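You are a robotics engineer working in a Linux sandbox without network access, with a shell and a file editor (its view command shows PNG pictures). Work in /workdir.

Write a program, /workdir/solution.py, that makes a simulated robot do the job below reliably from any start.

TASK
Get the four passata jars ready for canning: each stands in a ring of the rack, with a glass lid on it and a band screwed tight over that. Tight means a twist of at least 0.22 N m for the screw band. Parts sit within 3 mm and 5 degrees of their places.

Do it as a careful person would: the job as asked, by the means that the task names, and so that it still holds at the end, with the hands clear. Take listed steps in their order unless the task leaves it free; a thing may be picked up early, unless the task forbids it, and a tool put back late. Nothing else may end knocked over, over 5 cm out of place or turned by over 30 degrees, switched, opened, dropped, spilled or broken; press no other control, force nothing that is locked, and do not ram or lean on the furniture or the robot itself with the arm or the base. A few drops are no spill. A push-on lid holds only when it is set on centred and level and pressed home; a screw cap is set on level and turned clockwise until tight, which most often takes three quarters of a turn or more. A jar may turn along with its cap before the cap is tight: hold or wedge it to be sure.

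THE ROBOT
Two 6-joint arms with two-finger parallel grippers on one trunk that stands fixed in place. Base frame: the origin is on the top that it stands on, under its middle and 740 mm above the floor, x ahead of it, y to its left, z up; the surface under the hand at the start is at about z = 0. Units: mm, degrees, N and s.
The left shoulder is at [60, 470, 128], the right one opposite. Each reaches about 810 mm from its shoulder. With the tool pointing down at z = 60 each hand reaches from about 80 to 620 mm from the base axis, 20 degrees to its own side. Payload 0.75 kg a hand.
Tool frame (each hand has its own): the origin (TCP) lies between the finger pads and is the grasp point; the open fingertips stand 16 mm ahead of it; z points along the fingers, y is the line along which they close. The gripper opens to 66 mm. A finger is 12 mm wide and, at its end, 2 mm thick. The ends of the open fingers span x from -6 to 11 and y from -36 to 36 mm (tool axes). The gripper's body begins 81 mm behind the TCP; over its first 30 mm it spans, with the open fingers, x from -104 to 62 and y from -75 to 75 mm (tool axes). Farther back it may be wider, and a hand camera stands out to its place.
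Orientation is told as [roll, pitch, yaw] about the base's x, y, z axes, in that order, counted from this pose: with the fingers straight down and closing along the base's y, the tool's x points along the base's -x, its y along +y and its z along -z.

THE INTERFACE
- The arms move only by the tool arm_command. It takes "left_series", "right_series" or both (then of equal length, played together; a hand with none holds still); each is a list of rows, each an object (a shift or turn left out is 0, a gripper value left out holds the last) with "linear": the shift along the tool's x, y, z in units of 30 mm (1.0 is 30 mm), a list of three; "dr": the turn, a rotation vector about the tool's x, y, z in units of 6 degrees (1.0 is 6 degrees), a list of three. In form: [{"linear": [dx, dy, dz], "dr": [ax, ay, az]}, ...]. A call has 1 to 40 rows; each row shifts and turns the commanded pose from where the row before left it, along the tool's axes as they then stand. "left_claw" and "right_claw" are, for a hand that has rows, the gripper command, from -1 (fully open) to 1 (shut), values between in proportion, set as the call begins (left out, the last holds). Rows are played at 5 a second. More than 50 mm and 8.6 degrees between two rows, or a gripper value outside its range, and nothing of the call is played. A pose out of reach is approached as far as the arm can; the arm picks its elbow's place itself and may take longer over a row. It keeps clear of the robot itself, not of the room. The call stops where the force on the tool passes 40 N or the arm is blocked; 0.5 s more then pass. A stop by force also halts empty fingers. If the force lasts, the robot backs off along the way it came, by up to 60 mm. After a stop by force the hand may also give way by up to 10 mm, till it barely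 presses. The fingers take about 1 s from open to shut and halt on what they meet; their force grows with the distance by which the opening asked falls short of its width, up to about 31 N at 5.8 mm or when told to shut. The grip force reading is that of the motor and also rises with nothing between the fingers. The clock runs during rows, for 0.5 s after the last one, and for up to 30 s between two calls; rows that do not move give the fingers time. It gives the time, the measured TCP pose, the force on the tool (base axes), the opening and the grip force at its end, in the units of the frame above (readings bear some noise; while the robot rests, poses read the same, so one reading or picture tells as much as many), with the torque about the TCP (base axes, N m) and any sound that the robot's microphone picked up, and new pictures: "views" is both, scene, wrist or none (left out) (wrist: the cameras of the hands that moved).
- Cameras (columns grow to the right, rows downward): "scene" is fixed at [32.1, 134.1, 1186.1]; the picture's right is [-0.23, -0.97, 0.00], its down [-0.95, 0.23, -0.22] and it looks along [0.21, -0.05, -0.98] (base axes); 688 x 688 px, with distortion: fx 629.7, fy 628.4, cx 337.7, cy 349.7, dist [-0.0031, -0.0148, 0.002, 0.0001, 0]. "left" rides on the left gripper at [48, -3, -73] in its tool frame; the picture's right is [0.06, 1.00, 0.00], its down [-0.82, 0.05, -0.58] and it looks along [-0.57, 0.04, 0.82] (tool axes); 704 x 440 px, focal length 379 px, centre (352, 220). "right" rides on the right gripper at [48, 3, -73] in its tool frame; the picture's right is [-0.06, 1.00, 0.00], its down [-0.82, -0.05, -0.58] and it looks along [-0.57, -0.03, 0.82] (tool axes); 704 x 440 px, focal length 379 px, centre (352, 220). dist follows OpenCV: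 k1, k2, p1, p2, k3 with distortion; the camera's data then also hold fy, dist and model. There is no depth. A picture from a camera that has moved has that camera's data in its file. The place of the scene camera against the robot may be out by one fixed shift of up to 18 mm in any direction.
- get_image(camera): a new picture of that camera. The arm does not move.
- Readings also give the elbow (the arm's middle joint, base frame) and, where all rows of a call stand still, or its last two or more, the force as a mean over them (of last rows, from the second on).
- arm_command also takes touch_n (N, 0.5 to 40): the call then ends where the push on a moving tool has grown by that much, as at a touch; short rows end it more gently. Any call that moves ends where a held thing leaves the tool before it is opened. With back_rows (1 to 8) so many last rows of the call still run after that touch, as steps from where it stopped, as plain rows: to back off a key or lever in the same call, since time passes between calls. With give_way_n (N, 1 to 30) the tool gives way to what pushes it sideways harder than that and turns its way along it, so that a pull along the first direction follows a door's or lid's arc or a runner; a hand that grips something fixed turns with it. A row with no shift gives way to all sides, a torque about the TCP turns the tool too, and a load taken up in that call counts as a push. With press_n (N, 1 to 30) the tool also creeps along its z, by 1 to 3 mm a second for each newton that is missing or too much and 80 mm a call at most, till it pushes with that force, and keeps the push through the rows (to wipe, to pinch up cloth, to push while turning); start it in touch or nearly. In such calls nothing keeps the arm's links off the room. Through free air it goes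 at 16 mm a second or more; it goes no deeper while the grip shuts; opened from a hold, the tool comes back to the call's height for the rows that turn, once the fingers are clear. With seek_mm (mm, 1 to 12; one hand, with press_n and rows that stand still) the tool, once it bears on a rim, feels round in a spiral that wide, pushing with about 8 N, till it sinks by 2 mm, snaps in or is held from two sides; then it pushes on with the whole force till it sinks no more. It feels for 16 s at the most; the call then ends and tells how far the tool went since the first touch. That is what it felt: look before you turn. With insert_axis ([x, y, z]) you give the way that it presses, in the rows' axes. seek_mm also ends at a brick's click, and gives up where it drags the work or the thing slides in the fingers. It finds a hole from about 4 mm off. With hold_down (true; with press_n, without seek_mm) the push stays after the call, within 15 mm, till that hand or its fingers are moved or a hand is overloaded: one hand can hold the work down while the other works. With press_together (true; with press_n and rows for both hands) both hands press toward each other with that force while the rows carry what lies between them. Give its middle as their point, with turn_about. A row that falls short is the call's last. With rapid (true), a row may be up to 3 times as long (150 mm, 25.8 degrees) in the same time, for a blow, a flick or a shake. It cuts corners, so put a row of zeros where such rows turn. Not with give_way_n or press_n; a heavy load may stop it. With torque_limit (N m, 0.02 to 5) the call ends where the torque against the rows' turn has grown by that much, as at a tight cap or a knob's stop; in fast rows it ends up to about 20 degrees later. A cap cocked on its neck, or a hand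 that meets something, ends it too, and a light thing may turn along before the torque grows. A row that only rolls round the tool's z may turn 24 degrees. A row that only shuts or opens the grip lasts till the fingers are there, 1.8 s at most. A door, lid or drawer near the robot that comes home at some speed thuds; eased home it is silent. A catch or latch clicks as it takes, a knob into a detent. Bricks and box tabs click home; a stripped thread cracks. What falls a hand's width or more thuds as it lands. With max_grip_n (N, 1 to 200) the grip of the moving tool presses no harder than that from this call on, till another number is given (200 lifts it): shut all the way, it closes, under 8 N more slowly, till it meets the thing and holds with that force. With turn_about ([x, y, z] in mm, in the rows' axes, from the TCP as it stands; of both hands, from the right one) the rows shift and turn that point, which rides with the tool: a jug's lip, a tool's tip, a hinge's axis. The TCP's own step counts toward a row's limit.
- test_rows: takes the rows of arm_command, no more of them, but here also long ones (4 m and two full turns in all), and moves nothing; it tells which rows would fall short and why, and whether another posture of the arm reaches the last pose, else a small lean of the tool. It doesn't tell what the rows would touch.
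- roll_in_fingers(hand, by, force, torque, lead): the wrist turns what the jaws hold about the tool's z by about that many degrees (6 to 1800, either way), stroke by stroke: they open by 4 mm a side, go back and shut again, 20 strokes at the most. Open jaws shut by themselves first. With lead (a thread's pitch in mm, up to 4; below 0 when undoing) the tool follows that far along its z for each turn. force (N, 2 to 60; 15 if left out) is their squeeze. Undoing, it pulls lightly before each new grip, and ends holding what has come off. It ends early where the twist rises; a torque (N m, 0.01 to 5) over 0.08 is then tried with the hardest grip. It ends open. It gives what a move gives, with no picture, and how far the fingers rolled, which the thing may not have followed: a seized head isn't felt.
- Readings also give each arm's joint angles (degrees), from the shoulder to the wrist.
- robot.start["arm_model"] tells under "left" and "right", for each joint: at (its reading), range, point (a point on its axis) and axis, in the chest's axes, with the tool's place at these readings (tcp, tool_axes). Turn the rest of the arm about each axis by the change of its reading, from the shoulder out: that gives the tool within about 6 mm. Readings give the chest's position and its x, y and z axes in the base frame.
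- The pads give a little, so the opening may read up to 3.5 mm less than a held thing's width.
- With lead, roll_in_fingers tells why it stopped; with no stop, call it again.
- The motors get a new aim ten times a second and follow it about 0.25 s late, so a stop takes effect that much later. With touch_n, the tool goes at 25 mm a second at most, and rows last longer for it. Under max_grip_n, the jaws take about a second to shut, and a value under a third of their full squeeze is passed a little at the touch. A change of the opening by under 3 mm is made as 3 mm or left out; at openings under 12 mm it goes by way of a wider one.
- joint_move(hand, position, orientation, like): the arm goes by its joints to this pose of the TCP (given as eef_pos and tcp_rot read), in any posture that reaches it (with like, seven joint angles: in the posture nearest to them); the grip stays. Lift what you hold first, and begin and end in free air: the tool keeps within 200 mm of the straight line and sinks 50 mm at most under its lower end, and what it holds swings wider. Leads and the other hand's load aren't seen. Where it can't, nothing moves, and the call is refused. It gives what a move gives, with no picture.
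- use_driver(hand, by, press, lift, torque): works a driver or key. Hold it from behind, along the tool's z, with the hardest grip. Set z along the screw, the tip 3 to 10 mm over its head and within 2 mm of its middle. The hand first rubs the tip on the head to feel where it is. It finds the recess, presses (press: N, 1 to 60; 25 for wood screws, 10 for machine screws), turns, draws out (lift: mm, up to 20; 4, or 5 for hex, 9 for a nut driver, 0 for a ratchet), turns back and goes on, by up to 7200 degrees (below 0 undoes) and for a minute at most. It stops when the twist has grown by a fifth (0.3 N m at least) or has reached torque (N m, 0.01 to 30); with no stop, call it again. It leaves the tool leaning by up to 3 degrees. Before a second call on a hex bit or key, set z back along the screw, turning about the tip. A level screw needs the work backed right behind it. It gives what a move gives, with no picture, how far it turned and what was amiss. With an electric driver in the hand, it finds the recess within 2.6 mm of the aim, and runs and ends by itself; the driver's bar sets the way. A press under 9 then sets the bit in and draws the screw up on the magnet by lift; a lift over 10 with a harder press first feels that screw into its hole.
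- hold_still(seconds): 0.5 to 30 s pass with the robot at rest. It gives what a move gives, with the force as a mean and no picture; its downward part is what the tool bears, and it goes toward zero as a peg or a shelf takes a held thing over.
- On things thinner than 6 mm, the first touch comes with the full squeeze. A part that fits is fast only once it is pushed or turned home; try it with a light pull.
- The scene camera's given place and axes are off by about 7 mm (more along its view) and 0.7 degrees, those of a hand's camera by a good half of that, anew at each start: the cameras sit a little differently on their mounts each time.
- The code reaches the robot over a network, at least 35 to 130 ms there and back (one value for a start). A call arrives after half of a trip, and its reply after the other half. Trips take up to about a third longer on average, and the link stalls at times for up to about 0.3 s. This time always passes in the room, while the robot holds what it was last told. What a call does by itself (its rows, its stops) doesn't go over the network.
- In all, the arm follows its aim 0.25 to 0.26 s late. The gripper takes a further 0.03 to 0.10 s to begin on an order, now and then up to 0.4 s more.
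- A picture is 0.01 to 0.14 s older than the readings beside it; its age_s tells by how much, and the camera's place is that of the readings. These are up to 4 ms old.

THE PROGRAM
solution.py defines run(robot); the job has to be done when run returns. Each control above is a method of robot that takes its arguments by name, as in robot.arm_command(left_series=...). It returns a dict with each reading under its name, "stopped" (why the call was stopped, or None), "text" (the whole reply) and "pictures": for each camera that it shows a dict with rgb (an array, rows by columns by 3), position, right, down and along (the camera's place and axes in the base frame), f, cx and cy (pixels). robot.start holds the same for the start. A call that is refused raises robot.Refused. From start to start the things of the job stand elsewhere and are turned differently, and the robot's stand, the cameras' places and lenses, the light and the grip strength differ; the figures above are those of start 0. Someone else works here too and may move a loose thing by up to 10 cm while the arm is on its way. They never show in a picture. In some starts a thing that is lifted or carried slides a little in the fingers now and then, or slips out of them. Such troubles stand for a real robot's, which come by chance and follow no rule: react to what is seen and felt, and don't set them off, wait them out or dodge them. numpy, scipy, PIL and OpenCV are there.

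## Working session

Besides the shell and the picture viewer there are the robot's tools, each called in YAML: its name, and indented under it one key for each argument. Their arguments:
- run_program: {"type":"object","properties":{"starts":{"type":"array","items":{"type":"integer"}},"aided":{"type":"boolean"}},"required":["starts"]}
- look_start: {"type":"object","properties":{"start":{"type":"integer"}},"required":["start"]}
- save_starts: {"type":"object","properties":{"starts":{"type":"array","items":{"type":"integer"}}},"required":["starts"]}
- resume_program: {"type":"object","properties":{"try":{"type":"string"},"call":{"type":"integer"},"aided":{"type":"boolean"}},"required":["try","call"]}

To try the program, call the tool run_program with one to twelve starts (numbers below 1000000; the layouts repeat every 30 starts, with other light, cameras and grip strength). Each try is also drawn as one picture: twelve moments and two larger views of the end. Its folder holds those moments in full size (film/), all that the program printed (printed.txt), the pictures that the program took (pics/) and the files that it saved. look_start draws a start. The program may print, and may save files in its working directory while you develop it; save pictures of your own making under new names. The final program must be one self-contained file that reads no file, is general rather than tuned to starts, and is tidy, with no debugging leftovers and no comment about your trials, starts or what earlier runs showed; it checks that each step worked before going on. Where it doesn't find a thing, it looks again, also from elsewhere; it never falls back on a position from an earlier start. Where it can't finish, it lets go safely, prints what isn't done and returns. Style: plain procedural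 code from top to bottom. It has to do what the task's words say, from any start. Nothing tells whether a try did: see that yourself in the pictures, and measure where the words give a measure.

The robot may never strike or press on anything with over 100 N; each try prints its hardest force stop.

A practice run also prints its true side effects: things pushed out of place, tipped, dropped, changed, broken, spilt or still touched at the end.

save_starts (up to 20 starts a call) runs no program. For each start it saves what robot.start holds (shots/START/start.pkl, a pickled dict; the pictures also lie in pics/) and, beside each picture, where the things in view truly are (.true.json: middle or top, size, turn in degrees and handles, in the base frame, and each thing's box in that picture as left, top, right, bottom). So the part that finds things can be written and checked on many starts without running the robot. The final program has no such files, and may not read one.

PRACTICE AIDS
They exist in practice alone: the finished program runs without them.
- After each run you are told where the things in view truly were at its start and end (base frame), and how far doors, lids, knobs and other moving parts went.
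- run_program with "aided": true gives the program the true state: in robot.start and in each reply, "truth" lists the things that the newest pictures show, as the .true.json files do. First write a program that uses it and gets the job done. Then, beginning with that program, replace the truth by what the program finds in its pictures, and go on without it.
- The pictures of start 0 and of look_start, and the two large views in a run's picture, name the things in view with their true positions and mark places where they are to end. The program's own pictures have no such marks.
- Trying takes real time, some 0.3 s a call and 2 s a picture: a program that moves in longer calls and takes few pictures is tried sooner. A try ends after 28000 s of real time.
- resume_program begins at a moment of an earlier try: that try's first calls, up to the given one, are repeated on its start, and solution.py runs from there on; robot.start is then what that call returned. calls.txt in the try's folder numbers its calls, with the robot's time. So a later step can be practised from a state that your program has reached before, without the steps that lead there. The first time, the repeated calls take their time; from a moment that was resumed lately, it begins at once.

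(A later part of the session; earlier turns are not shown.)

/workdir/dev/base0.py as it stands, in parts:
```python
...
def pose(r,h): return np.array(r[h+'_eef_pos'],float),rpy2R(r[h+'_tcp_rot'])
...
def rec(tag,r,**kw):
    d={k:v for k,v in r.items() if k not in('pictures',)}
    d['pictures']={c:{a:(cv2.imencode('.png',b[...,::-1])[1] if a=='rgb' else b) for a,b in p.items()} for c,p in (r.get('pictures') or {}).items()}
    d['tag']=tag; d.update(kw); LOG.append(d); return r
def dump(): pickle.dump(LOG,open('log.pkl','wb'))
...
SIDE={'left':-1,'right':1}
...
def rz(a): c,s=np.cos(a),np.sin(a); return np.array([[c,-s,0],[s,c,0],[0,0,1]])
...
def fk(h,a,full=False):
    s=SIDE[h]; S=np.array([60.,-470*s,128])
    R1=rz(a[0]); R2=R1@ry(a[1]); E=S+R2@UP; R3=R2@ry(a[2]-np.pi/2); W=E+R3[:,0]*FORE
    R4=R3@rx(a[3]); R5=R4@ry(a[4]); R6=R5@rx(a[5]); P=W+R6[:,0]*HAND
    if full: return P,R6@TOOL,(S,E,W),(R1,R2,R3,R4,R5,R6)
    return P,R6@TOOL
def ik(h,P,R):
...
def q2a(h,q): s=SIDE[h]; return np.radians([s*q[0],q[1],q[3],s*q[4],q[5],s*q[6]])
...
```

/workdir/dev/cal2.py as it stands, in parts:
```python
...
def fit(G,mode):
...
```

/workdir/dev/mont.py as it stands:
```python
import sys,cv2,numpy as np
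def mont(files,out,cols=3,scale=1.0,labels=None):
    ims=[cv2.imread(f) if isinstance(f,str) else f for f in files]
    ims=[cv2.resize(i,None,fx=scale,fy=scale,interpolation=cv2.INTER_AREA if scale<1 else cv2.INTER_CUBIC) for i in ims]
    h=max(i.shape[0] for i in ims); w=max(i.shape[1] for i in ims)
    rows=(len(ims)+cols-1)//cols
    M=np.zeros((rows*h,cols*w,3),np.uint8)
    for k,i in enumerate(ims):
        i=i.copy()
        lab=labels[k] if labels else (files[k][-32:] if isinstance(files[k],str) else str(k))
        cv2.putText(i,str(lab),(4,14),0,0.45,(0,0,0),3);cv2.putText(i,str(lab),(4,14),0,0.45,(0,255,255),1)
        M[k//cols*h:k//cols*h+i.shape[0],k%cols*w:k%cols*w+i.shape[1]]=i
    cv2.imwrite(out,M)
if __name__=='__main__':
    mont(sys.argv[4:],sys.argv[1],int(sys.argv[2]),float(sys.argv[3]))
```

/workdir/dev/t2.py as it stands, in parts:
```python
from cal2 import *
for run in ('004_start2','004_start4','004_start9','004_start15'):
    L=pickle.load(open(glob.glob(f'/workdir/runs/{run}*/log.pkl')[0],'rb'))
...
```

```bash
cd /workdir/dev; cat > mot0.py <<'E'
DOWN=np.array([0,0,-1.])
SAG=np.radians([0,.15,.16,1.1,.7,0]); FRIC=np.radians([.23,.58,.45,.12,.09,.32])
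def grav(h,a,load=0.):
    P,R,(S,E,W),Rs=fk(h,a,True)
    g=np.array([0,0,-9.81e-3])
    H=W+Rs[5][:,0]*90-R[:,0]*10
    ms=[(0.8,S+(E-S)*.7,1),(0.3,E+(W-E)*.35,2),(0.45,E+(W-E)*.85,2),(0.1,W+Rs[5][:,0]*45,4),(0.6,H,5),(load,P,5)]
    ax=[(S,np.array([0,0,1.])),(S,Rs[0][:,1]),(E,Rs[0][:,1]),(W,Rs[3][:,0]),(W,Rs[4][:,1]),(W,Rs[5][:,0])]
    return np.array([sum(np.cross(c-o,m*g)@u for m,c,k in ms if k>=j) for j,(o,u) in enumerate(ax)])
def ik5(h,P,zd,roll):
    x=np.cross([0.123,1,0.05],zd); x/=np.linalg.norm(x)
    a=ik(h,np.asarray(P,float),np.stack([x,np.cross(zd,x),zd],1))
    if a is not None: a[5]=roll
    return a
class S: pass
def setup(robot,off):
    S.robot=robot; S.r=rec('start',robot.start); S.off=off
    S.cmd={h:pose(S.r,h) for h in SIDE}; S.bias={h:np.zeros(6) for h in SIDE}
def read_a(h):
    a=ik(h,*pose(S.r,h)); b=q2a(h,S.r[h+'_joint angles'])
    return b if a is None or abs(a-b).max()>.01 else a
def true_a(h): return read_a(h)+S.off[h]
def true_pose(h): return fk(h,true_a(h))
def send(h,A,tag='',**kw):
    rows=[];P,R=S.cmd[h]
    for a in A:
        P1,R1=fk(h,a)
        rows.append({'linear':[float(v) for v in R.T@(P1-P)/30],'dr':[float(v) for v in Rot.from_matrix(R.T@R1).as_rotvec(degrees=True)/6]}); P,R=P1,R1
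    for i in range(0,len(rows),40):
        k=dict(kw)
        if i+40<len(rows): k.pop('views',None)
        S.r=rec(tag,S.robot.arm_command(**{h+'_series':rows[i:i+40]},**k),hand=h)
        if S.r['stopped']: break
    S.cmd[h]=(P,R)
    if S.r['stopped']:
        print('STOP',S.r['stopped']); a=read_a(h); S.cmd[h]=fk(h,a-SAG*grav(h,a)); S.bias[h][:]=0
    return S.r
def aim(h,a): return a-S.off[h]-SAG*grav(h,a)-S.bias[h]
def go(h,P,zd=DOWN,roll=None,speed=30.,tag='go',**kw):
    a0=true_a(h); P0,Ra=fk(h,a0); P=np.array(P,float); zd=np.array(zd,float)/np.linalg.norm(zd)
    if roll is None: roll=a0[5]
    a1=ik5(h,P,zd,roll); Sx=np.array([60.,-470*SIDE[h]])
    pol=lambda p:np.array([np.arctan2(*(p[:2]-Sx)[::-1]),np.linalg.norm(p[:2]-Sx),p[2]])
    u0,u1=pol(P0),pol(P)
    L=np.linalg.norm((u1-u0)*[max(u0[1],u1[1]),1,1]); ang=np.degrees(abs(a1[5]-a0[5]-(a1[0]-a0[0]))+np.arccos(np.clip(Ra[:,2]@zd,-1,1)))
    n=int(np.ceil(1.5*max(L/speed,ang/7.,.5)))
    A=[];prev=a0;dirn=np.zeros(6)
    for i in range(1,n+1):
        t=i/n; t=t*t*(3-2*t); u=u0+(u1-u0)*t; z=Ra[:,2]*(1-t)+zd*t; z/=np.linalg.norm(z)
        a=ik5(h,[Sx[0]+u[1]*np.cos(u[0]),Sx[1]+u[1]*np.sin(u[0]),u[2]],z,a0[5]+(roll-a0[5])*t)
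        dirn=np.where(abs(a-prev)>1e-4,np.clip((a-prev)/5e-4,-1,1),dirn); prev=a
        A.append(aim(h,a)+FRIC*dirn)
    A+=[A[-1]]*2+[aim(h,a1)]
    r=send(h,A,tag,**kw)
    S.target=a1
    return r
def fine(h,P,zd=DOWN,roll=None,tol=.7,n=4,**kw):
    for i in range(n):
        go(h,P,zd,roll,**kw); roll=S.target[5]
        e=true_a(h)-S.target; err=true_pose(h)[0]-P
        print('   fine',i,err,np.degrees(e))
        S.bias[h]+=e*.7
        if np.linalg.norm(err)<tol: break
def still(h,n=2,tag='still',**kw):
    S.r=rec(tag,S.robot.arm_command(**{h+'_series':[Z]*n},**kw),hand=h); return S.r
def claw(h,gap,n=5,**kw): return still(h,n,'claw',**{h+'_claw':float(np.clip(1-gap/33,-1,1))},**kw)
def st(tag,h):
    P,R=true_pose(h); r=S.r
    print(tag,'t',r['time'],'P',P,'z',np.degrees(R[:2,2]),'roll %.1f'%np.degrees(true_a(h)[5]),'F',r[h+'_contact_force'],'T',r[h+'_ft_torque'],'gap',r[h+'_finger_gap'],r[h+'_finger_force'],r['stopped'] or '', *[l for l in r['text'].split('\n') if not l.startswith(('left_','right_','time','chest','left joints','right joints'))])
def tr(name=None,near=None):
    S.r0=rec('scene',S.robot.get_image(camera='scene'))
    for t in S.r0['truth']:
        if near is not None and np.linalg.norm(np.array(t['centre'][:2])-near[:2])<45: print('   TRUE',{k:v for k,v in t.items() if k!='box'})
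E
python3 - <<'E'
from cal2 import *
out={}
for g in groups:
    G=[d for d in D if (d['run'],d['h'])==g]
    x,r=fit(G,'')
    mC=np.mean([d['tR'].T@(d['Cr']-d['tp']) for d in G],0); mR=Rot.from_matrix([d['tR'].T@d['Rr'] for d in G]).mean().as_matrix()
    out[g]=(np.radians(x[:6]),mC+x[6:9],Rot.from_rotvec(x[9:12],degrees=True).as_matrix()@mR)
pickle.dump(out,open('calib.pkl','wb'))
open('off4.py','w').write('OFF='+repr({g[1]:list(map(float,v[0])) for g,v in out.items() if g[0]=='004_start4'})+'\nOFF={h:np.array(v) for h,v in OFF.items()}\n')
E
cd ..; cat dev/base0.py dev/mot0.py dev/off4.py > solution.py; cat >> solution.py <<'E'
def run(robot):
  try:
    setup(robot,OFF)
    h='left'
    # close looks at a jar
    J=np.array([140.,165,0])
    go(h,[200,250,230],roll=0); st('up',h)
    d=(J-[60,470,0]); d/=np.linalg.norm(d)
    for back,z,tilt in ((0,130,0),(40,150,0),(60,110,35)):
        fine(h,J-d*back+[0,0,z],DOWN*np.cos(np.radians(tilt))+d*np.sin(np.radians(tilt)),0); still(h,1,'pic',views='wrist'); st('look',h)
    fine(h,J+[0,0,135],roll=0)
    go(h,J+[0,0,95],speed=12); still(h,1,'pic',views='wrist'); st('down',h)
    claw(h,0,8,views='wrist'); st('shut',h); tr(near=J)
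    go(h,J+[0,0,160],speed=12); still(h,4,'pic',views='wrist'); st('lift',h); tr(near=J)
    ring=np.array([302,39,0])+rz(np.radians(2))@[-46,46,0]
    fine(h,ring+[0,0,150],speed=20); still(h,1,'pic',views='wrist'); st('over',h); tr(near=ring)
    go(h,ring+[0,0,92],speed=5,touch_n=8); st('set',h); still(h,4,'pic',views='wrist'); st('set',h);tr(near=ring)
    claw(h,66,7,views='wrist'); st('open',h)
    go(h,ring+[0,0,150],speed=15,views='wrist'); tr(near=ring)
    go(h,[300,400,230])
    h='right'
    for O in (np.array([206.,-228,0]),np.array([382.,-166,0])):
        d=(O-[60,-470,0]); d/=np.linalg.norm(d)
        go(h,O+[0,0,130],roll=0)
        for back,z,tilt in ((0,60,0),(0,25,0),(30,40,35)):
            fine(h,O-d*back+[0,0,z],DOWN*np.cos(np.radians(tilt))+d*np.sin(np.radians(tilt)),0); still(h,1,'pic',views='wrist'); st('look',h)
        go(h,O+[0,0,130],roll=0)
  finally: dump()
E
```

```text
(no output)
```

run_program:
  starts: [4]
  aided: true

```text
start 4: the program ran to its end; ended at 113 s after 66 calls; force stops 0; side effects: none; picture: runs/005_start4/film.png
truly, at the start (base frame, mm): canning rack middle [302.0, 39.0, 31.0], turned -88.0 degrees; passata jar middle [140.0, 165.0, 48.0], turned -96.0 degrees; glass lid middle [138.0, -328.0, 8.0], turned 132.0 degrees; passata jar middle [335.0, 334.0, 48.0], turned -24.0 degrees; glass lid middle [114.0, -143.0, 8.0], turned -160.0 degrees; passata jar middle [403.0, 219.0, 48.0], turned -144.0 degrees; glass lid middle [206.0, -228.0, 8.0], turned -97.0 degrees; passata jar middle [203.0, 329.0, 48.0], turned -12.0 degrees; glass lid middle [465.0, -312.0, 8.0], turned 35.0 degrees; screw band middle [245.0, -138.0, 11.0], turned -63.0 degrees; screw band middle [382.0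, -166.0, 11.0], turned -4.0 degrees; screw band middle [323.0, -256.0, 11.0], turned 78.0 degrees; screw band middle [395.0, -409.0, 11.0], turned -116.0 degrees; canner load leaflet middle [608.0, 36.0, 133.0], turned -95.0 degrees
truly, at the end (base frame, mm): canning rack middle [302.0, 39.0, 31.0], turned -88.0 degrees; passata jar middle [254.0, 84.0, 54.0], turned -88.0 degrees; glass lid middle [138.0, -328.0, 8.0], turned 132.0 degrees; passata jar middle [335.0, 334.0, 48.0], turned -24.0 degrees; glass lid middle [114.0, -143.0, 8.0], turned -160.0 degrees; passata jar middle [403.0, 219.0, 48.0], turned -144.0 degrees; glass lid middle [206.0, -228.0, 8.0], turned -97.0 degrees; glass lid middle [465.0, -312.0, 8.0], turned 35.0 degrees; screw band middle [245.0, -138.0, 11.0], turned -63.0 degrees; screw band middle [382.0, -166.0, 11.0], turned -4.0 degrees; screw band middle [323.0, -256.0, 11.0], turned 78.0 degrees; screw band middle [395.0, -409.0, 11.0], turned -116.0 degrees; canner load leaflet middle [608.0, 36.0, 133.0], turned -95.0 degrees; canner pot middle [595.0, 485.0, 80.0], turned -90.0 degrees
83.08 102.25] z [-0.04 -0.12] roll 0.1 F [0.5, -0.8, 1.3] T [-0.01, -0.01, -0.02] gap 46.0 31.2 
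   TRUE {'name': 'passata jar', 'centre': [254.0, 84.0, 54.0], 'size': [56.0, 56.0, 95.0], 'yaw': -88.0, 'tilt': 0, 'foot_top_z': [6.0, 101.0]}
open t 56.0 P [254.67  82.48 102.05] z [ 0.05 -0.31] roll 0.2 F [0.6, -1.5, -0.5] T [0.04, 0.01, -0.03] gap 66.0 0.0 
   TRUE {'name': 'passata jar', 'centre': [254.0, 84.0, 54.0], 'size': [56.0, 56.0, 95.0], 'yaw': -88.0, 'tilt': 0, 'foot_top_z': [6.0, 101.0]}
   fine 0 [1.55 1.07 4.49] [ 0.02 -0.76 -0.17 -0.3   0.08 -0.06]
   fine 1 [0.73 0.15 0.38] [ 0.01 -0.01 -0.08 -0.2   0.01  0.56]
   fine 2 [-0.11  0.33 -0.26] [ 0.01 -0.01  0.07  0.08 -0.19 -0.51]
look t 73.2 P [ 205.89 -227.67   59.74] z [0.02 0.15] roll -0.4 F [0.5, 1.2, -0.2] T [-0.02, 0.0, 0.03] gap 66.0 0.1 
   fine 0 [ 0.23 -0.73 -0.05] [ 0.01 -0.07  0.1  -0.25 -0.02  0.47]
   fine 1 [ 0.33 -0.05  0.43] [-0.01 -0.03 -0.08 -0.11  0.14  0.07]
look t 77.0 P [ 206.33 -227.95   25.53] z [ 0.05 -0.07] roll 0.1 F [-0.7, 0.0, -0.6] T [0.03, 0.0, 0.0] gap 66.0 0.1 
   fine 0 [2.63 0.84 2.38] [-0.   -0.21 -0.29 -4.41  0.09  4.34]
   fine 1 [-0.26 -1.42 -1.55] [-0.06  0.16  0.12 -0.62  0.1   0.78]
   fine 2 [-0.56  0.11  2.14] [-0.   -0.71  0.11  1.29  0.19 -1.16]
   fine 3 [-0.08 -0.15 -1.29] [ 0.    0.33  0.09 -0.03 -0.34 -0.01]
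look t 84.9 P [ 190.43 -253.73   38.71] z [16.94 28.08] roll 0.1 F [0.7, -0.5, 1.0] T [-0.01, 0.03, 0.02] gap 66.0 0.1 
   fine 0 [-6.27  7.64  1.82] [ 0.02 -0.04 -0.27  3.05  0.28 -2.93]
   fine 1 [-1.96  2.46  0.56] [-0.02 -0.03 -0.06  1.04  0.03 -0.93]
   fine 2 [-0.57  0.32 -0.19] [ 0.02 -0.09  0.18  0.16 -0.21 -0.22]
look t 96.9 P [ 381.53 -165.68   59.81] z [-0.01  0.19] roll -0.2 F [0.3, -0.6, 0.2] T [-0.01, 0.02, 0.0] gap 66.0 0.0 
   fine 0 [ 1.06  0.2  -1.46] [ 0.02  0.32 -0.22 -0.25 -0.04  0.  ]
   fine 1 [-0.56  0.13 -1.31] [-0.02  0.28 -0.19  0.2   0.28 -0.25]
   fine 2 [-0.44  0.35  0.11] [ 0.04  0.07 -0.15  0.09  0.24 -0.14]
look t 102.0 P [ 381.56 -165.55   25.21] z [-0.17 -0.06] roll -0.1 F [0.3, 0.0, 0.1] T [-0.02, 0.03, -0.03] gap 66.0 0.0 
   fine 0 [-0.19 -0.46  1.24] [ 0.02 -0.31  0.33 -0.76 -0.45  0.95]
   fine 1 [-0.57 -1.06 -1.16] [-0.06  0.04  0.1   0.06  0.15 -0.16]
   fine 2 [1.49 1.42 1.88] [-0.07 -0.05 -0.1   1.07 -0.46 -0.79]
   fine 3 [ 0.38 -1.72 -1.11] [-0.03  0.07  0.05 -2.4   0.16  2.06]
look t 109.8 P [ 360.57 -188.31   38.89] z [24.   22.12] roll 2.1 F [1.1, 0.8, -0.6] T [0.0, 0.04, 0.02] gap 66.0 0.0
```

```bash
cd /workdir; head -42 runs/005_start4/printed.txt | cut -c1-250; ls runs/005_start4/pics/*_left.png runs/005_start4/pics/*_right.png | grep -v 000_ | wc -l;  python3 dev/mont.py view/a.png 3 1 $(ls runs/005_start4/pics/*_left.png | grep -v 000_ | sed -n '1p;2p;3p;5p;7p;8p') $(ls runs/005_start4/pics/*_right.png | grep -v 000_)
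```

```text
up t 3.8 P [200.86 250.97 236.08] z [ 1.12 -1.2 ] roll -0.2 F [0.5, -0.8, 1.2] T [0.04, 0.01, 0.02] gap 66.0 0.0 
   fine 0 [ 1.43 -2.61  4.18] [-0.17 -0.39 -0.41  0.51 -0.22 -0.32]
   fine 1 [ 0.14 -0.2   1.47] [-0.17 -0.25 -0.02  0.32 -0.04 -0.36]
   fine 2 [0.04 0.22 0.96] [ 0.01 -0.16 -0.01  0.01  0.08  0.03]
   fine 3 [-0.16  0.22  0.55] [ 0.04 -0.14  0.05 -0.1   0.    0.1 ]
look t 11.5 P [139.94 165.22 130.65] z [-0.09 -0.02] roll 0.1 F [-0.5, 0.5, -1.5] T [-0.01, -0.02, -0.01] gap 66.0 0.1 
   fine 0 [ 0.01 -0.54 -0.18] [ 0.04 -0.09  0.12 -0.09 -0.33  0.05]
look t 14.1 P [129.87 203.15 149.82] z [-0.01 -0.31] roll 0.0 F [0.4, 0.6, 0.8] T [-0.02, -0.01, 0.02] gap 66.0 0.0 
   fine 0 [ 1.81 -1.58  0.92] [ 0.04  0.19 -0.11  0.7  -0.52 -0.84]
   fine 1 [-0.87  0.04 -0.29] [-0.16 -0.15  0.24 -0.07 -0.33  0.66]
   fine 2 [ 0.86  1.14 -3.09] [ 0.23  0.66 -0.1   0.06  0.41 -0.18]
   fine 3 [ 0.23 -0.57  0.91] [ 0.01 -0.17  0.08  0.01 -0.34  0.23]
look t 21.9 P [125.1  222.46 110.72] z [  8.52 -32.03] roll -0.2 F [0.9, 0.9, 0.8] T [-0.04, -0.04, -0.02] gap 66.0 0.1 
   fine 0 [-2.92  1.72  2.54] [-0.2  -0.46 -0.   -0.4   0.68  0.03]
   fine 1 [-0.34  0.01 -0.74] [-0.14  0.15 -0.02  0.13  0.06  0.03]
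   fine 2 [-0.64  0.11  0.76] [-0.11 -0.16  0.03  0.01  0.03 -0.21]
   fine 3 [-0.04  0.21  0.86] [-0.   -0.16  0.    0.01  0.06 -0.1 ]
down t 32.0 P [140.01 164.54  95.75] z [-0.14  0.07] roll 0.0 F [-0.4, -0.1, -0.4] T [0.02, -0.02, -0.06] gap 66.0 0.1 
shut t 34.6 P [140.21 164.63  95.75] z [-0.05  0.09] roll -0.1 F [-0.9, -1.8, 0.0] T [-0.07, 0.04, 0.03] gap 46.5 32.9 
   TRUE {'name': 'passata jar', 'centre': [140.0, 165.0, 48.0], 'size': [56.0, 56.0, 95.0], 'yaw': -96.0, 'tilt': 0, 'foot_top_z': [0.0, 95.0]}
lift t 39.1 P [139.33 166.21 158.85] z [-0.35  0.33] roll 0.1 F [0.3, -0.5, -4.1] T [0.01, -0.02, 0.04] gap 46.5 33.1 
   TRUE {'name': 'passata jar', 'centre': [139.0, 167.0, 111.0], 'size': [56.0, 56.0, 95.0], 'yaw': -96.0, 'tilt': 0, 'foot_top_z': [63.0, 159.0]}
   fine 0 [-0.03  1.11 -1.46] [ 0.27  0.14  0.08 -0.45  0.21  0.22]
   fine 1 [ 1.27  0.1  -1.25] [ 0.23  0.14  0.03 -0.16 -0.16  0.24]
   fine 2 [ 0.17  0.3  -1.05] [ 0.06  0.14  0.   -0.05  0.07  0.05]
   fine 3 [ 0.47 -0.11 -0.84] [-0.02  0.09  0.04  0.15 -0.12 -0.05]
over t 47.8 P [254.89  83.26 149.26] z [0.13 0.06] roll 0.1 F [0.6, -1.9, -3.3] T [0.05, 0.03, -0.05] gap 46.5 32.7 
   TRUE {'name': 'passata jar', 'centre': [254.0, 84.0, 101.0], 'size': [56.0, 56.0, 95.0], 'yaw': -85.0, 'tilt': 0, 'foot_top_z': [54.0, 149.0]}
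STOP stopped in row 17 (left hand): the force on the tool changed by as much as was asked; the commanded pose now lies on the row's line, as far along as the tool got
set t 51.9 P [254.18  83.48 102.35] z [-0.12  0.06] roll 0.1 F [-1.0, 2.0, -1.9] T [-0.12, -0.06, 0.04] gap 46.0 31.0 stopped in row 17 (left hand): the force on the tool changed by as much as was asked; the commanded pose now lies on the row's line,
set t 53.2 P [254.38  83.08 102.25] z [-0.04 -0.12] roll 0.1 F [0.5, -0.8, 1.3] T [-0.01, -0.01, -0.02] gap 46.0 31.2 
   TRUE {'name': 'passata jar', 'centre': [254.0, 84.0, 54.0], 'size': [56.0, 56.0, 95.0], 'yaw': -88.0, 'tilt': 0, 'foot_top_z': [6.0, 101.0]}
open t 56.0 P [254.67  82.48 102.05] z [ 0.05 -0.31] roll 0.2 F [0.6, -1.5, -0.5] T [0.04, 0.01, -0.03] gap 66.0 0.0 
   TRUE {'name': 'passata jar', 'centre': [254.0, 84.0, 54.0], 'size': [56.0, 56.0, 95.0], 'yaw': -88.0, 'tilt': 0, 'foot_top_z': [6.0, 101.0]}
   fine 0 [1.55 1.07 4.49] [ 0.02 -0.76 -0.17 -0.3   0.08 -0.06]
   fine 1 [0.73 0.15 0.38] [ 0.01 -0.01 -0.08 -0.2   0.01  0.56]
   fine 2 [-0.11  0.33 -0.26] [ 0.01 -0.01  0.07  0.08 -0.19 -0.51]
look t 73.2 P [ 205.89 -227.67   59.74] z [0.02 0.15] roll -0.4 F [0.5, 1.2, -0.2] T [-0.02, 0.0, 0.03] gap 66.0 0.1 
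   fine 0 [ 0.23 -0.73 -0.05] [ 0.01 -0.07  0.1  -0.25 -0.02  0.47]
   fine 1 [ 0.33 -0.05  0.43] [-0.01 -0.03 -0.08 -0.11  0.14  0.07]
look t 77.0 P [ 206.33 -227.95   25.53] z [ 0.05 -0.07] roll 0.1 F [-0.7, 0.0, -0.6] T [0.03, 0.0, 0.0] gap 66.0 0.1 
   fine 0 [2.63 0.84 2.38] [-0.   -0.21 -0.29 -4.41  0.09  4.34]
16
```

View /workdir/view/a.png

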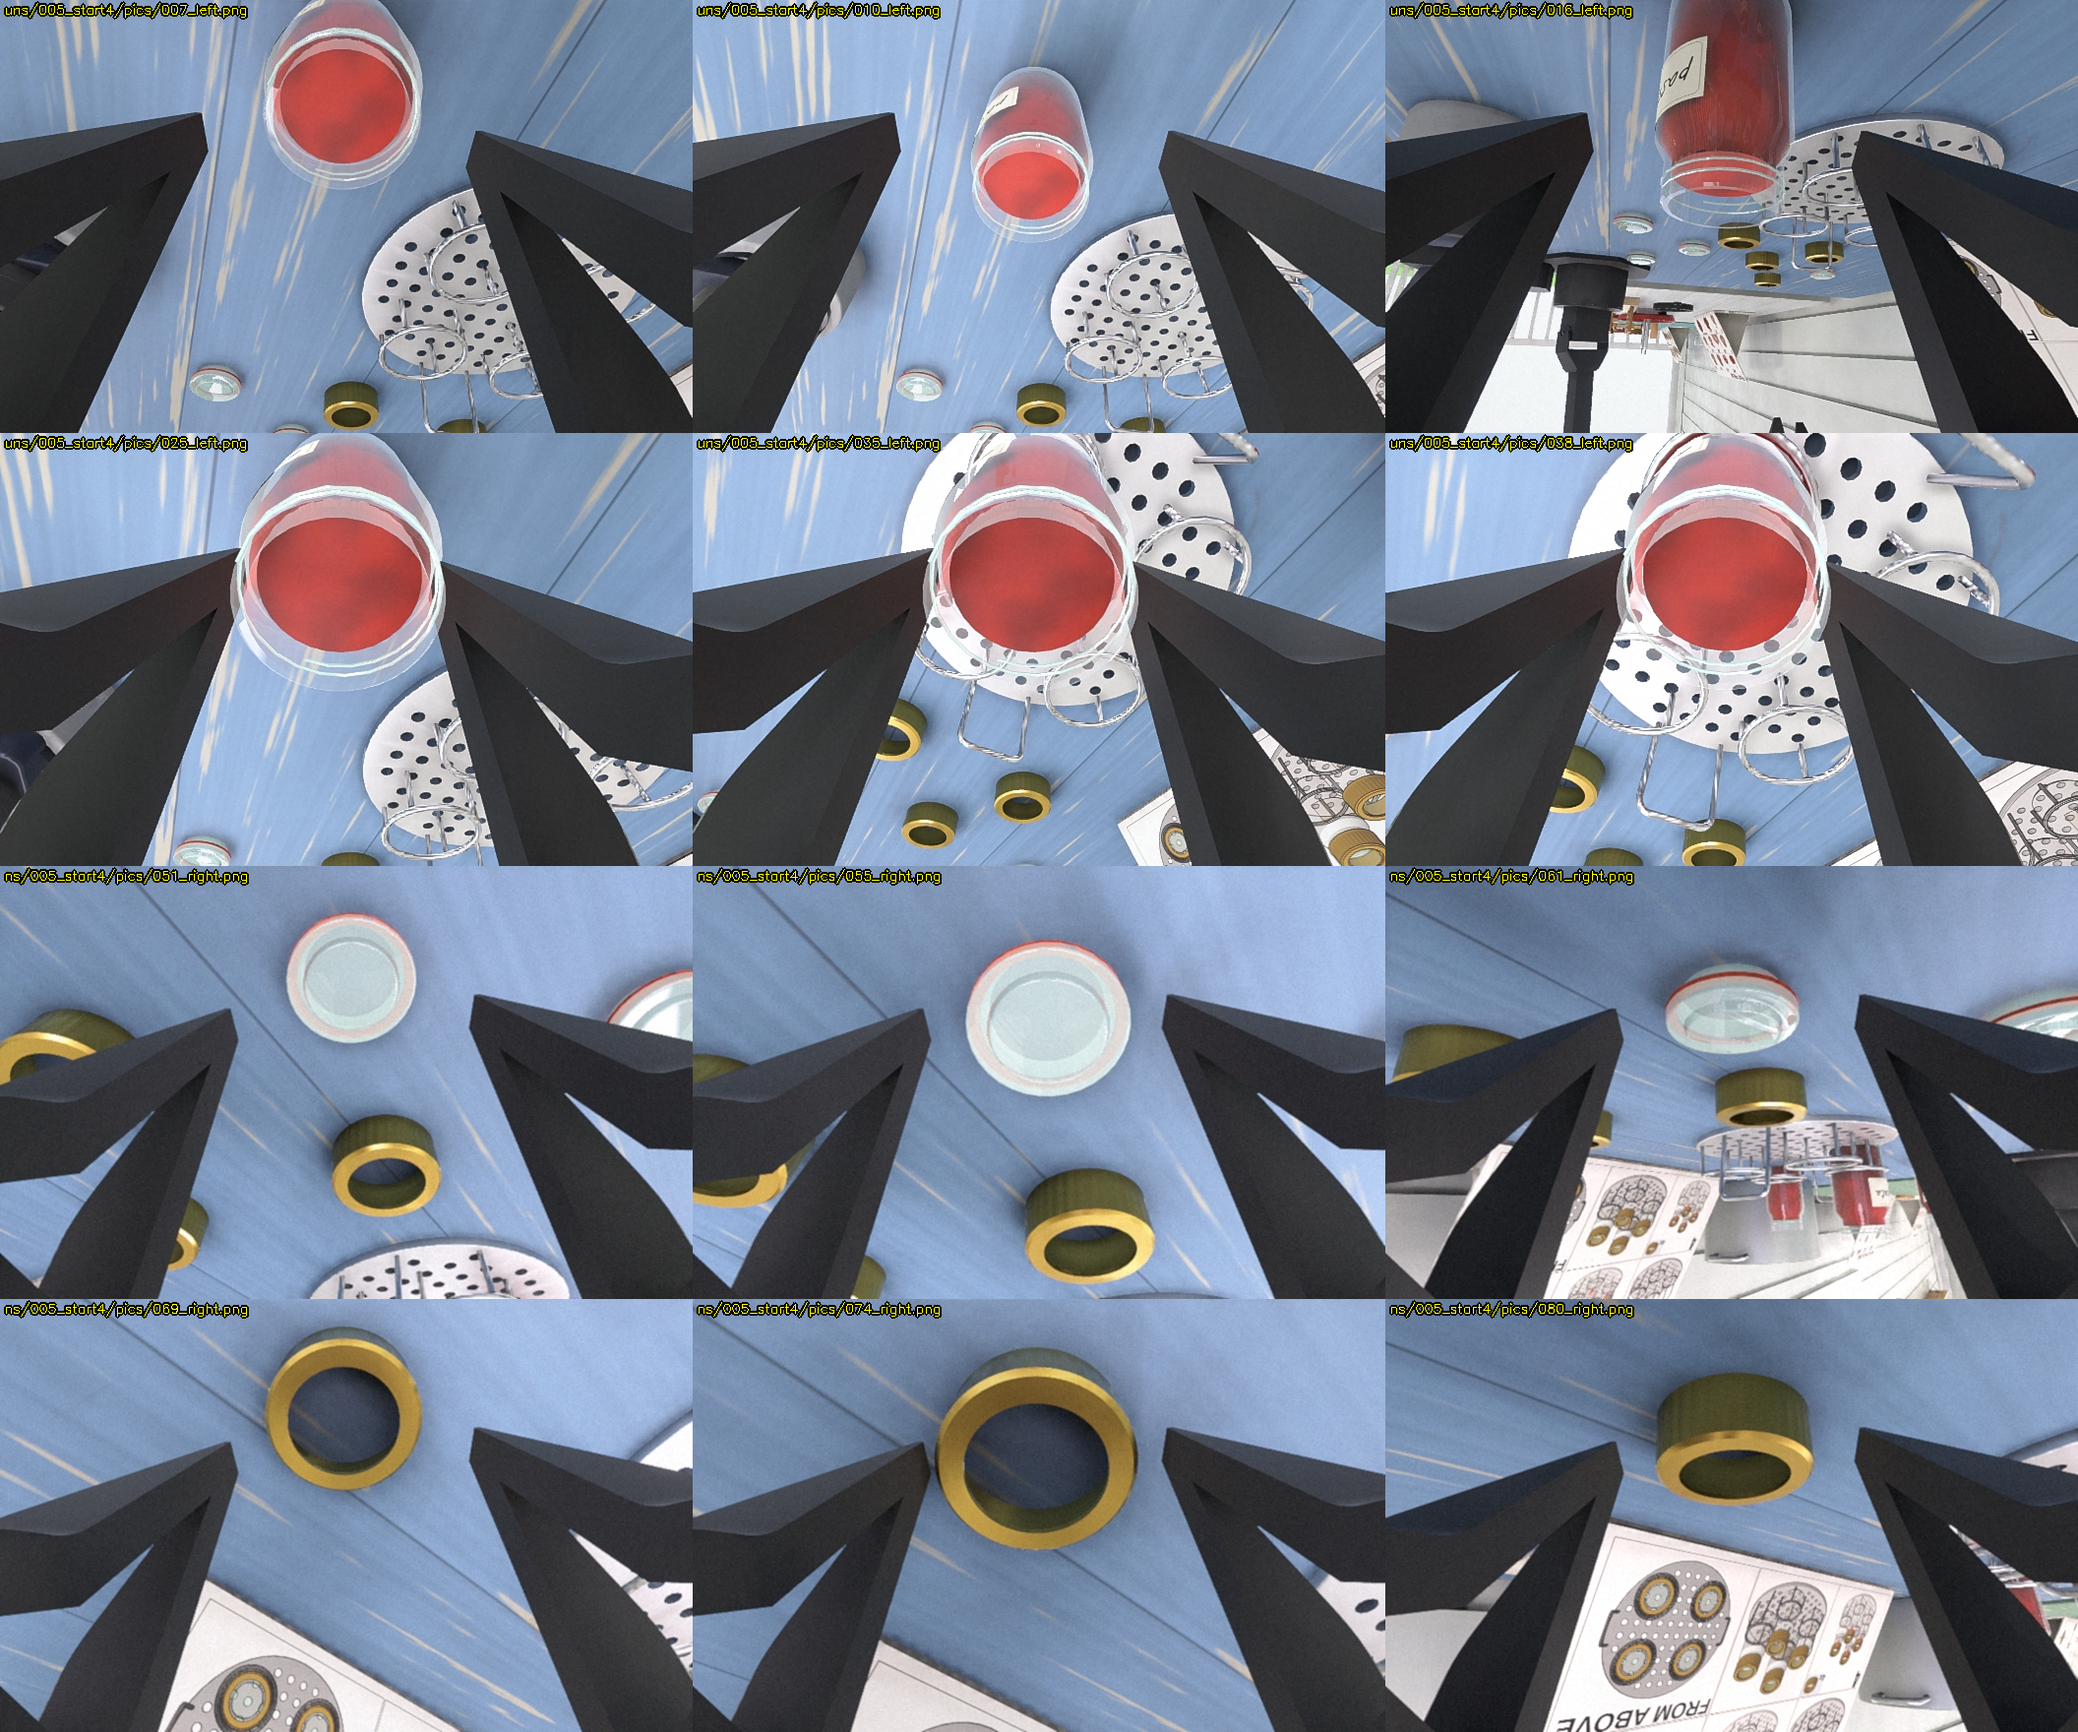

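```bash
cd /workdir; cat dev/base0.py dev/mot0.py dev/off4.py | sed "s/print('   fine'.*/pass/" > solution.py; cat >> solution.py <<'E'
def run(robot):
  try:
    setup(robot,OFF)
    h='left'
    J=np.array([140.,165,0])
    go(h,[200,250,230],roll=0)
    fine(h,J+[0,0,135],roll=0)
    go(h,J+[0,0,95],speed=12)
    claw(h,0,8)
    go(h,J+[0,0,160],speed=12)
    ring=np.array([302,39,0])+rz(np.radians(2))@[-46,-46,0]
    fine(h,ring+[0,0,150],speed=20)
    go(h,ring+[0,0,92],speed=5,touch_n=8); st('set',h)
    claw(h,66,7)
    go(h,ring+[0,0,150],speed=15); tr(near=ring)
    go(h,[300,400,230])
    h='right'
    O=np.array([206.,-228,0])
    go(h,O+[0,0,130],roll=0)
    fine(h,O+[0,0,45]); fine(h,O+[0,0,19],speed=8,n=2); st('down',h)
    claw(h,0,8,views='wrist'); st('shut',h); tr(near=O)
    go(h,O+[0,0,150],speed=15); tr(near=O)
    fine(h,ring+[0,0,135],speed=20); still(h,1,'pic',views='wrist'); st('over',h); tr(near=ring)
    go(h,ring+[0,0,100],speed=4,touch_n=6); st('set',h); still(h,3,'pic',views='wrist'); st('set',h);tr(near=ring)
    claw(h,66,7,views='wrist'); st('open',h)
    go(h,ring+[0,0,150],speed=15,views='wrist'); tr(near=ring)
    O=np.array([245.,-138,0])
    go(h,O+[0,0,150],roll=0)
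    fine(h,O+[0,0,50]); fine(h,O+[0,0,20],speed=8,n=2); st('down',h)
    claw(h,0,8,views='wrist'); st('shut',h); tr(near=O)
    go(h,O+[0,0,160],speed=15); tr(near=O)
    fine(h,ring+[0,0,145],speed=20,roll=np.radians(-150)); still(h,1,'pic',views='wrist'); st('over',h); tr(near=ring)
    go(h,ring+[0,0,100],speed=4,touch_n=6); st('set',h); still(h,3,'pic',views='wrist'); st('set',h);tr(near=ring)
    for i in range(10):
        S.r=rec('turn',robot.arm_command(right_series=[{'dr':[0,0,1]}]*5,press_n=6)); st('turn',h); tr(near=ring)
    still(h,1,'pic',views='wrist')
  finally: dump()
E
```

```text
(no output)
```

run_program:
  starts: [4]
  aided: true

```text
start 4: the program ran to its end; ended at 137 s after 81 calls; force stops 0; side effects: passata band1 is still touched; picture: runs/006_start4/film.png
truly, at the start (base frame, mm): canning rack middle [302.0, 39.0, 31.0], turned -88.0 degrees; passata jar middle [140.0, 165.0, 48.0], turned -96.0 degrees; glass lid middle [138.0, -328.0, 8.0], turned 132.0 degrees; passata jar middle [335.0, 334.0, 48.0], turned -24.0 degrees; glass lid middle [114.0, -143.0, 8.0], turned -160.0 degrees; passata jar middle [403.0, 219.0, 48.0], turned -144.0 degrees; glass lid middle [206.0, -228.0, 8.0], turned -97.0 degrees; passata jar middle [203.0, 329.0, 48.0], turned -12.0 degrees; glass lid middle [465.0, -312.0, 8.0], turned 35.0 degrees; screw band middle [245.0, -138.0, 11.0], turned -63.0 degrees; screw band middle [382.0, -166.0, 11.0], turned -4.0 degrees; screw band middle [323.0, -256.0, 11.0], turned 78.0 degrees; screw band middle [395.0, -409.0, 11.0], turned -116.0 degrees; canner load leaflet middle [608.0, 36.0, 133.0], turned -95.0 degrees
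truly, at the end (base frame, mm): canning rack middle [301.0, 40.0, 31.0], turned -89.0 degrees; passata jar middle [256.0, -5.0, 54.0], turned 64.0 degrees; glass lid middle [138.0, -328.0, 8.0], turned 132.0 degrees; passata jar middle [335.0, 334.0, 48.0], turned -24.0 degrees; glass lid middle [114.0, -143.0, 8.0], turned -160.0 degrees; passata jar middle [403.0, 219.0, 48.0], turned -144.0 degrees; glass lid middle [257.0, -3.0, 103.0], turned 17.0 degrees; glass lid middle [465.0, -312.0, 8.0], turned 35.0 degrees; screw band middle [256.0, -3.0, 101.0], turned 156.0 degrees; screw band middle [382.0, -166.0, 11.0], turned -4.0 degrees; screw band middle [323.0, -256.0, 11.0], turned 78.0 degrees; canner load leaflet middle [608.0, 36.0, 133.0], turned -95.0 degrees; canner pot middle [595.0, 485.0, 80.0], turned -90.0 degrees
.0]}
   TRUE {'name': 'glass lid', 'centre': [256.0, -6.0, 102.0], 'size': [46.0, 46.0, 16.0], 'yaw': 133.0, 'tilt': 0, 'foot_top_z': [94.0, 110.0]}
   TRUE {'name': 'screw band', 'centre': [256.0, -6.0, 102.0], 'size': [53.0, 53.0, 21.0], 'yaw': -84.0, 'tilt': 8, 'foot_top_z': [86.0, 117.0]}
turn t 130.4 P [257.    -6.62 108.68] z [0.13 0.7 ] roll 59.3 F [0.4, -0.2, 6.8] T [-0.1, 0.13, 0.12] gap 51.8 31.6 
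   TRUE {'name': 'passata jar', 'centre': [256.0, -6.0, 54.0], 'size': [56.0, 56.0, 95.0], 'yaw': 108.0, 'tilt': 0, 'foot_top_z': [6.0, 101.0]}
   TRUE {'name': 'glass lid', 'centre': [256.0, -5.0, 102.0], 'size': [46.0, 46.0, 16.0], 'yaw': 104.0, 'tilt': 0, 'foot_top_z': [94.0, 110.0]}
   TRUE {'name': 'screw band', 'centre': [256.0, -6.0, 101.0], 'size': [53.0, 53.0, 21.0], 'yaw': -114.0, 'tilt': 7, 'foot_top_z': [86.0, 116.0]}
turn t 132.1 P [257.02  -7.52 108.31] z [0.09 0.48] roll 89.6 F [-0.4, -2.0, 2.8] T [0.06, 0.04, 0.08] gap 51.8 31.9 
   TRUE {'name': 'passata jar', 'centre': [256.0, -6.0, 54.0], 'size': [56.0, 56.0, 95.0], 'yaw': 81.0, 'tilt': 0, 'foot_top_z': [6.0, 101.0]}
   TRUE {'name': 'glass lid', 'centre': [256.0, -5.0, 102.0], 'size': [46.0, 46.0, 16.0], 'yaw': 74.0, 'tilt': 0, 'foot_top_z': [94.0, 110.0]}
   TRUE {'name': 'screw band', 'centre': [256.0, -6.0, 101.0], 'size': [53.0, 53.0, 21.0], 'yaw': -144.0, 'tilt': 6, 'foot_top_z': [86.0, 116.0]}
turn t 133.8 P [256.01  -7.14 108.15] z [-0.18  0.52] roll 119.5 F [-1.4, -3.5, 4.0] T [0.12, 0.09, 0.06] gap 51.8 31.5 
   TRUE {'name': 'passata jar', 'centre': [256.0, -6.0, 54.0], 'size': [56.0, 56.0, 95.0], 'yaw': 66.0, 'tilt': 0, 'foot_top_z': [6.0, 101.0]}
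   TRUE {'name': 'glass lid', 'centre': [256.0, -5.0, 102.0], 'size': [46.0, 46.0, 16.0], 'yaw': 45.0, 'tilt': 1, 'foot_top_z': [94.0, 110.0]}
   TRUE {'name': 'screw band', 'centre': [255.0, -4.0, 101.0], 'size': [53.0, 53.0, 21.0], 'yaw': -174.0, 'tilt': 6, 'foot_top_z': [87.0, 115.0]}
turn t 135.6 P [255.9   -6.43 108.05] z [-0.06  0.68] roll 149.4 F [-1.3, -1.6, 5.7] T [0.09, 0.05, 0.07] gap 51.8 31.3 
   TRUE {'name': 'passata jar', 'centre': [256.0, -5.0, 54.0], 'size': [56.0, 56.0, 95.0], 'yaw': 64.0, 'tilt': 1, 'foot_top_z': [6.0, 102.0]}
   TRUE {'name': 'glass lid', 'centre': [257.0, -3.0, 103.0], 'size': [46.0, 46.0, 16.0], 'yaw': 17.0, 'tilt': 2, 'foot_top_z': [94.0, 111.0]}
   TRUE {'name': 'screw band', 'centre': [256.0, -3.0, 101.0], 'size': [53.0, 53.0, 21.0], 'yaw': 156.0, 'tilt': 6, 'foot_top_z': [87.0, 115.0]}
```

```bash
cd /workdir; sed -e "s/'size': \[[^]]*\], //; s/'name': //; s/'centre': //; s/stopped in row.*//" runs/006_start4/printed.txt | cut -c1-170 | head -62; python3 dev/mont.py view/a.png 3 0.9 $(ls runs/006_start4/pics/*_right.png | grep -v 000_)
```

```text
STOP 
set t 31.5 P [256.62  -6.45 101.51] z [ 0.02 -0.2 ] roll 0.1 F [-0.1, 1.6, -3.0] T [-0.11, -0.12, 0.01] gap 46.5 33.2 
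   TRUE {'passata jar', [256.0, -6.0, 54.0], 'yaw': -89.0, 'tilt': 0, 'foot_top_z': [6.0, 101.0]}
down t 56.9 P [ 206.41 -228.13   19.39] z [0.26 0.18] roll 0.6 F [0.8, 1.1, -0.3] T [-0.01, 0.0, 0.04] gap 66.0 0.0 
shut t 59.3 P [ 205.69 -227.76   19.66] z [0.09 0.29] roll 0.5 F [-0.4, -0.4, 0.1] T [-0.02, -0.01, 0.03] gap 44.5 32.9 
   TRUE {'glass lid', [206.0, -228.0, 8.0], 'yaw': -97.0, 'tilt': 0, 'foot_top_z': [0.0, 16.0]}
   TRUE {'glass lid', [207.0, -228.0, 138.0], 'yaw': -97.0, 'tilt': 0, 'foot_top_z': [130.0, 146.0]}
over t 73.3 P [257.59  -7.48 134.64] z [0.09 0.31] roll 0.6 F [0.4, 1.5, 0.5] T [-0.02, -0.01, -0.02] gap 44.5 33.0 
   TRUE {'passata jar', [256.0, -6.0, 54.0], 'yaw': -89.0, 'tilt': 0, 'foot_top_z': [6.0, 101.0]}
   TRUE {'glass lid', [258.0, -7.0, 125.0], 'yaw': -89.0, 'tilt': 0, 'foot_top_z': [117.0, 133.0]}
STOP 
set t 76.0 P [256.72  -9.55 114.17] z [-0.19 -0.32] roll 0.6 F [-0.8, -1.3, -1.6] T [0.07, 0.0, -0.03] gap 44.5 33.2 
set t 77.2 P [256.44 -10.15 115.88] z [-0.26 -0.51] roll 0.5 F [-0.9, -0.4, -0.9] T [0.03, 0.03, -0.02] gap 44.5 32.8 
   TRUE {'passata jar', [257.0, -8.0, 54.0], 'yaw': -89.0, 'tilt': 0, 'foot_top_z': [6.0, 101.0]}
   TRUE {'glass lid', [257.0, -10.0, 107.0], 'yaw': -89.0, 'tilt': 1, 'foot_top_z': [98.0, 115.0]}
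open t 79.8 P [256.66 -11.05 116.02] z [-0.27 -0.82] roll 0.7 F [-1.6, -1.9, -0.2] T [-0.02, 0.05, 0.02] gap 66.0 0.1 
   TRUE {'passata jar', [257.0, -8.0, 54.0], 'yaw': -89.0, 'tilt': 0, 'foot_top_z': [6.0, 101.0]}
   TRUE {'glass lid', [257.0, -8.0, 102.0], 'yaw': -89.0, 'tilt': 0, 'foot_top_z': [94.0, 110.0]}
down t 94.6 P [ 245.91 -137.     19.77] z [0.11 0.02] roll 0.3 F [0.1, 0.7, 0.1] T [0.0, -0.02, -0.03] gap 66.0 0.0 
shut t 97.0 P [ 246.28 -136.48   19.86] z [0.21 0.19] roll 0.3 F [0.5, 1.1, 0.3] T [-0.05, 0.08, 0.05] gap 52.0 33.0 
   TRUE {'screw band', [246.0, -137.0, 11.0], 'yaw': -63.0, 'tilt': 0, 'foot_top_z': [0.0, 21.0]}
   TRUE {'screw band', [245.0, -137.0, 151.0], 'yaw': -63.0, 'tilt': 0, 'foot_top_z': [140.0, 161.0]}
over t 114.3 P [258.34  -7.04 146.48] z [0.35 0.39] roll -150.1 F [0.9, 2.0, 0.3] T [-0.03, 0.04, 0.01] gap 52.0 32.9 
   TRUE {'passata jar', [257.0, -8.0, 54.0], 'yaw': -89.0, 'tilt': 0, 'foot_top_z': [6.0, 101.0]}
   TRUE {'glass lid', [257.0, -8.0, 102.0], 'yaw': -89.0, 'tilt': 0, 'foot_top_z': [94.0, 110.0]}
   TRUE {'screw band', [261.0, -5.0, 138.0], 'yaw': 93.0, 'tilt': 1, 'foot_top_z': [128.0, 149.0]}
STOP 
set t 117.3 P [257.56  -9.11 123.47] z [0.01 0.01] roll -150.1 F [-1.3, -2.3, -1.0] T [0.02, -0.04, 0.02] gap 52.0 32.1 
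set t 118.5 P [256.7  -10.52 124.81] z [-0.18 -0.54] roll -150.2 F [-2.0, -3.2, -1.2] T [0.05, -0.02, -0.01] gap 52.0 32.0 
   TRUE {'passata jar', [257.0, -8.0, 54.0], 'yaw': -89.0, 'tilt': 0, 'foot_top_z': [6.0, 101.0]}
   TRUE {'glass lid', [257.0, -8.0, 102.0], 'yaw': -88.0, 'tilt': 0, 'foot_top_z': [94.0, 110.0]}
   TRUE {'screw band', [259.0, -8.0, 117.0], 'yaw': 95.0, 'tilt': 9, 'foot_top_z': [101.0, 133.0]}
turn t 120.2 P [257.17  -7.12 116.49] z [-0.01  0.48] roll -120.5 F [0.2, 0.7, 0.3] T [-0.02, 0.0, 0.06] gap 51.8 31.8 
   TRUE {'passata jar', [257.0, -7.0, 54.0], 'yaw': -92.0, 'tilt': 0, 'foot_top_z': [6.0, 101.0]}
   TRUE {'glass lid', [258.0, -6.0, 102.0], 'yaw': -94.0, 'tilt': 0, 'foot_top_z': [94.0, 110.0]}
   TRUE {'screw band', [260.0, -6.0, 109.0], 'yaw': 66.0, 'tilt': 11, 'foot_top_z': [91.0, 126.0]}
turn t 121.9 P [255.53  -6.   110.19] z [0.12 0.63] roll -91.1 F [-0.8, -1.8, 10.1] T [-0.21, -0.05, 0.17] gap 51.8 31.5 
   TRUE {'passata jar', [256.0, -6.0, 54.0], 'yaw': -106.0, 'tilt': 0, 'foot_top_z': [6.0, 101.0]}
   TRUE {'glass lid', [257.0, -5.0, 102.0], 'yaw': -109.0, 'tilt': 0, 'foot_top_z': [94.0, 110.0]}
   TRUE {'screw band', [258.0, -6.0, 103.0], 'yaw': 37.0, 'tilt': 11, 'foot_top_z': [85.0, 120.0]}
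turn t 123.6 P [256.02  -6.2  109.99] z [0.19 0.69] roll -60.6 F [-0.6, -1.6, 6.1] T [-0.09, -0.14, 0.11] gap 51.8 32.0 
   TRUE {'passata jar', [257.0, -6.0, 54.0], 'yaw': -136.0, 'tilt': 0, 'foot_top_z': [6.0, 101.0]}
   TRUE {'glass lid', [257.0, -6.0, 102.0], 'yaw': -138.0, 'tilt': 0, 'foot_top_z': [94.0, 110.0]}
   TRUE {'screw band', [258.0, -7.0, 102.0], 'yaw': 7.0, 'tilt': 11, 'foot_top_z': [85.0, 120.0]}
turn t 125.3 P [256.62  -6.1  109.89] z [0.22 0.72] roll -30.8 F [-0.3, 0.6, 9.9] T [-0.28, -0.04, 0.16] gap 51.8 31.7 
   TRUE {'passata jar', [257.0, -6.0, 54.0], 'yaw': -165.0, 'tilt': 0, 'foot_top_z': [6.0, 101.0]}
   TRUE {'glass lid', [257.0, -7.0, 102.0], 'yaw': -168.0, 'tilt': 0, 'foot_top_z': [94.0, 110.0]}
   TRUE {'screw band', [258.0, -7.0, 102.0], 'yaw': -23.0, 'tilt': 10, 'foot_top_z': [86.0, 119.0]}
turn t 127.0 P [257.11  -6.31 109.68] z [0.17 0.74] roll -0.9 F [0.0, 0.3, 7.1] T [-0.26, 0.07, 0.08] gap 51.8 31.6 
   TRUE {'passata jar', [257.0, -6.0, 54.0], 'yaw': 165.0, 'tilt': 0, 'foot_top_z': [6.0, 101.0]}
   TRUE {'glass lid', [257.0, -7.0, 102.0], 'yaw': 163.0, 'tilt': 0, 'foot_top_z': [94.0, 110.0]}
   TRUE {'screw band', [257.0, -7.0, 102.0], 'yaw': -53.0, 'tilt': 9, 'foot_top_z': [86.0, 118.0]}
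turn t 128.7 P [257.1   -6.21 109.08] z [0.21 0.84] roll 29.6 F [-0.8, 0.6, 5.7] T [-0.04, 0.06, 0.07] gap 51.8 32.1 
   TRUE {'passata jar', [257.0, -6.0, 54.0], 'yaw': 136.0, 'tilt': 0, 'foot_top_z': [6.0, 101.0]}
   TRUE {'glass lid', [256.0, -6.0, 102.0], 'yaw': 133.0, 'tilt': 0, 'foot_top_z': [94.0, 110.0]}
   TRUE {'screw band', [256.0, -6.0, 102.0], 'yaw': -84.0, 'tilt': 8, 'foot_top_z': [86.0, 117.0]}
turn t 130.4 P [257.    -6.62 108.68] z [0.13 0.7 ] roll 59.3 F [0.4, -0.2, 6.8] T [-0.1, 0.13, 0.12] gap 51.8 31.6 
   TRUE {'passata jar', [256.0, -6.0, 54.0], 'yaw': 108.0, 'tilt': 0, 'foot_top_z': [6.0, 101.0]}
   TRUE {'glass lid', [256.0, -5.0, 102.0], 'yaw': 104.0, 'tilt': 0, 'foot_top_z': [94.0, 110.0]}
   TRUE {'screw band', [256.0, -6.0, 101.0], 'yaw': -114.0, 'tilt': 7, 'foot_top_z': [86.0, 116.0]}
turn t 132.1 P [257.02  -7.52 108.31] z [0.09 0.48] roll 89.6 F [-0.4, -2.0, 2.8] T [0.06, 0.04, 0.08] gap 51.8 31.9 
   TRUE {'passata jar', [256.0, -6.0, 54.0], 'yaw': 81.0, 'tilt': 0, 'foot_top_z': [6.0, 101.0]}
```

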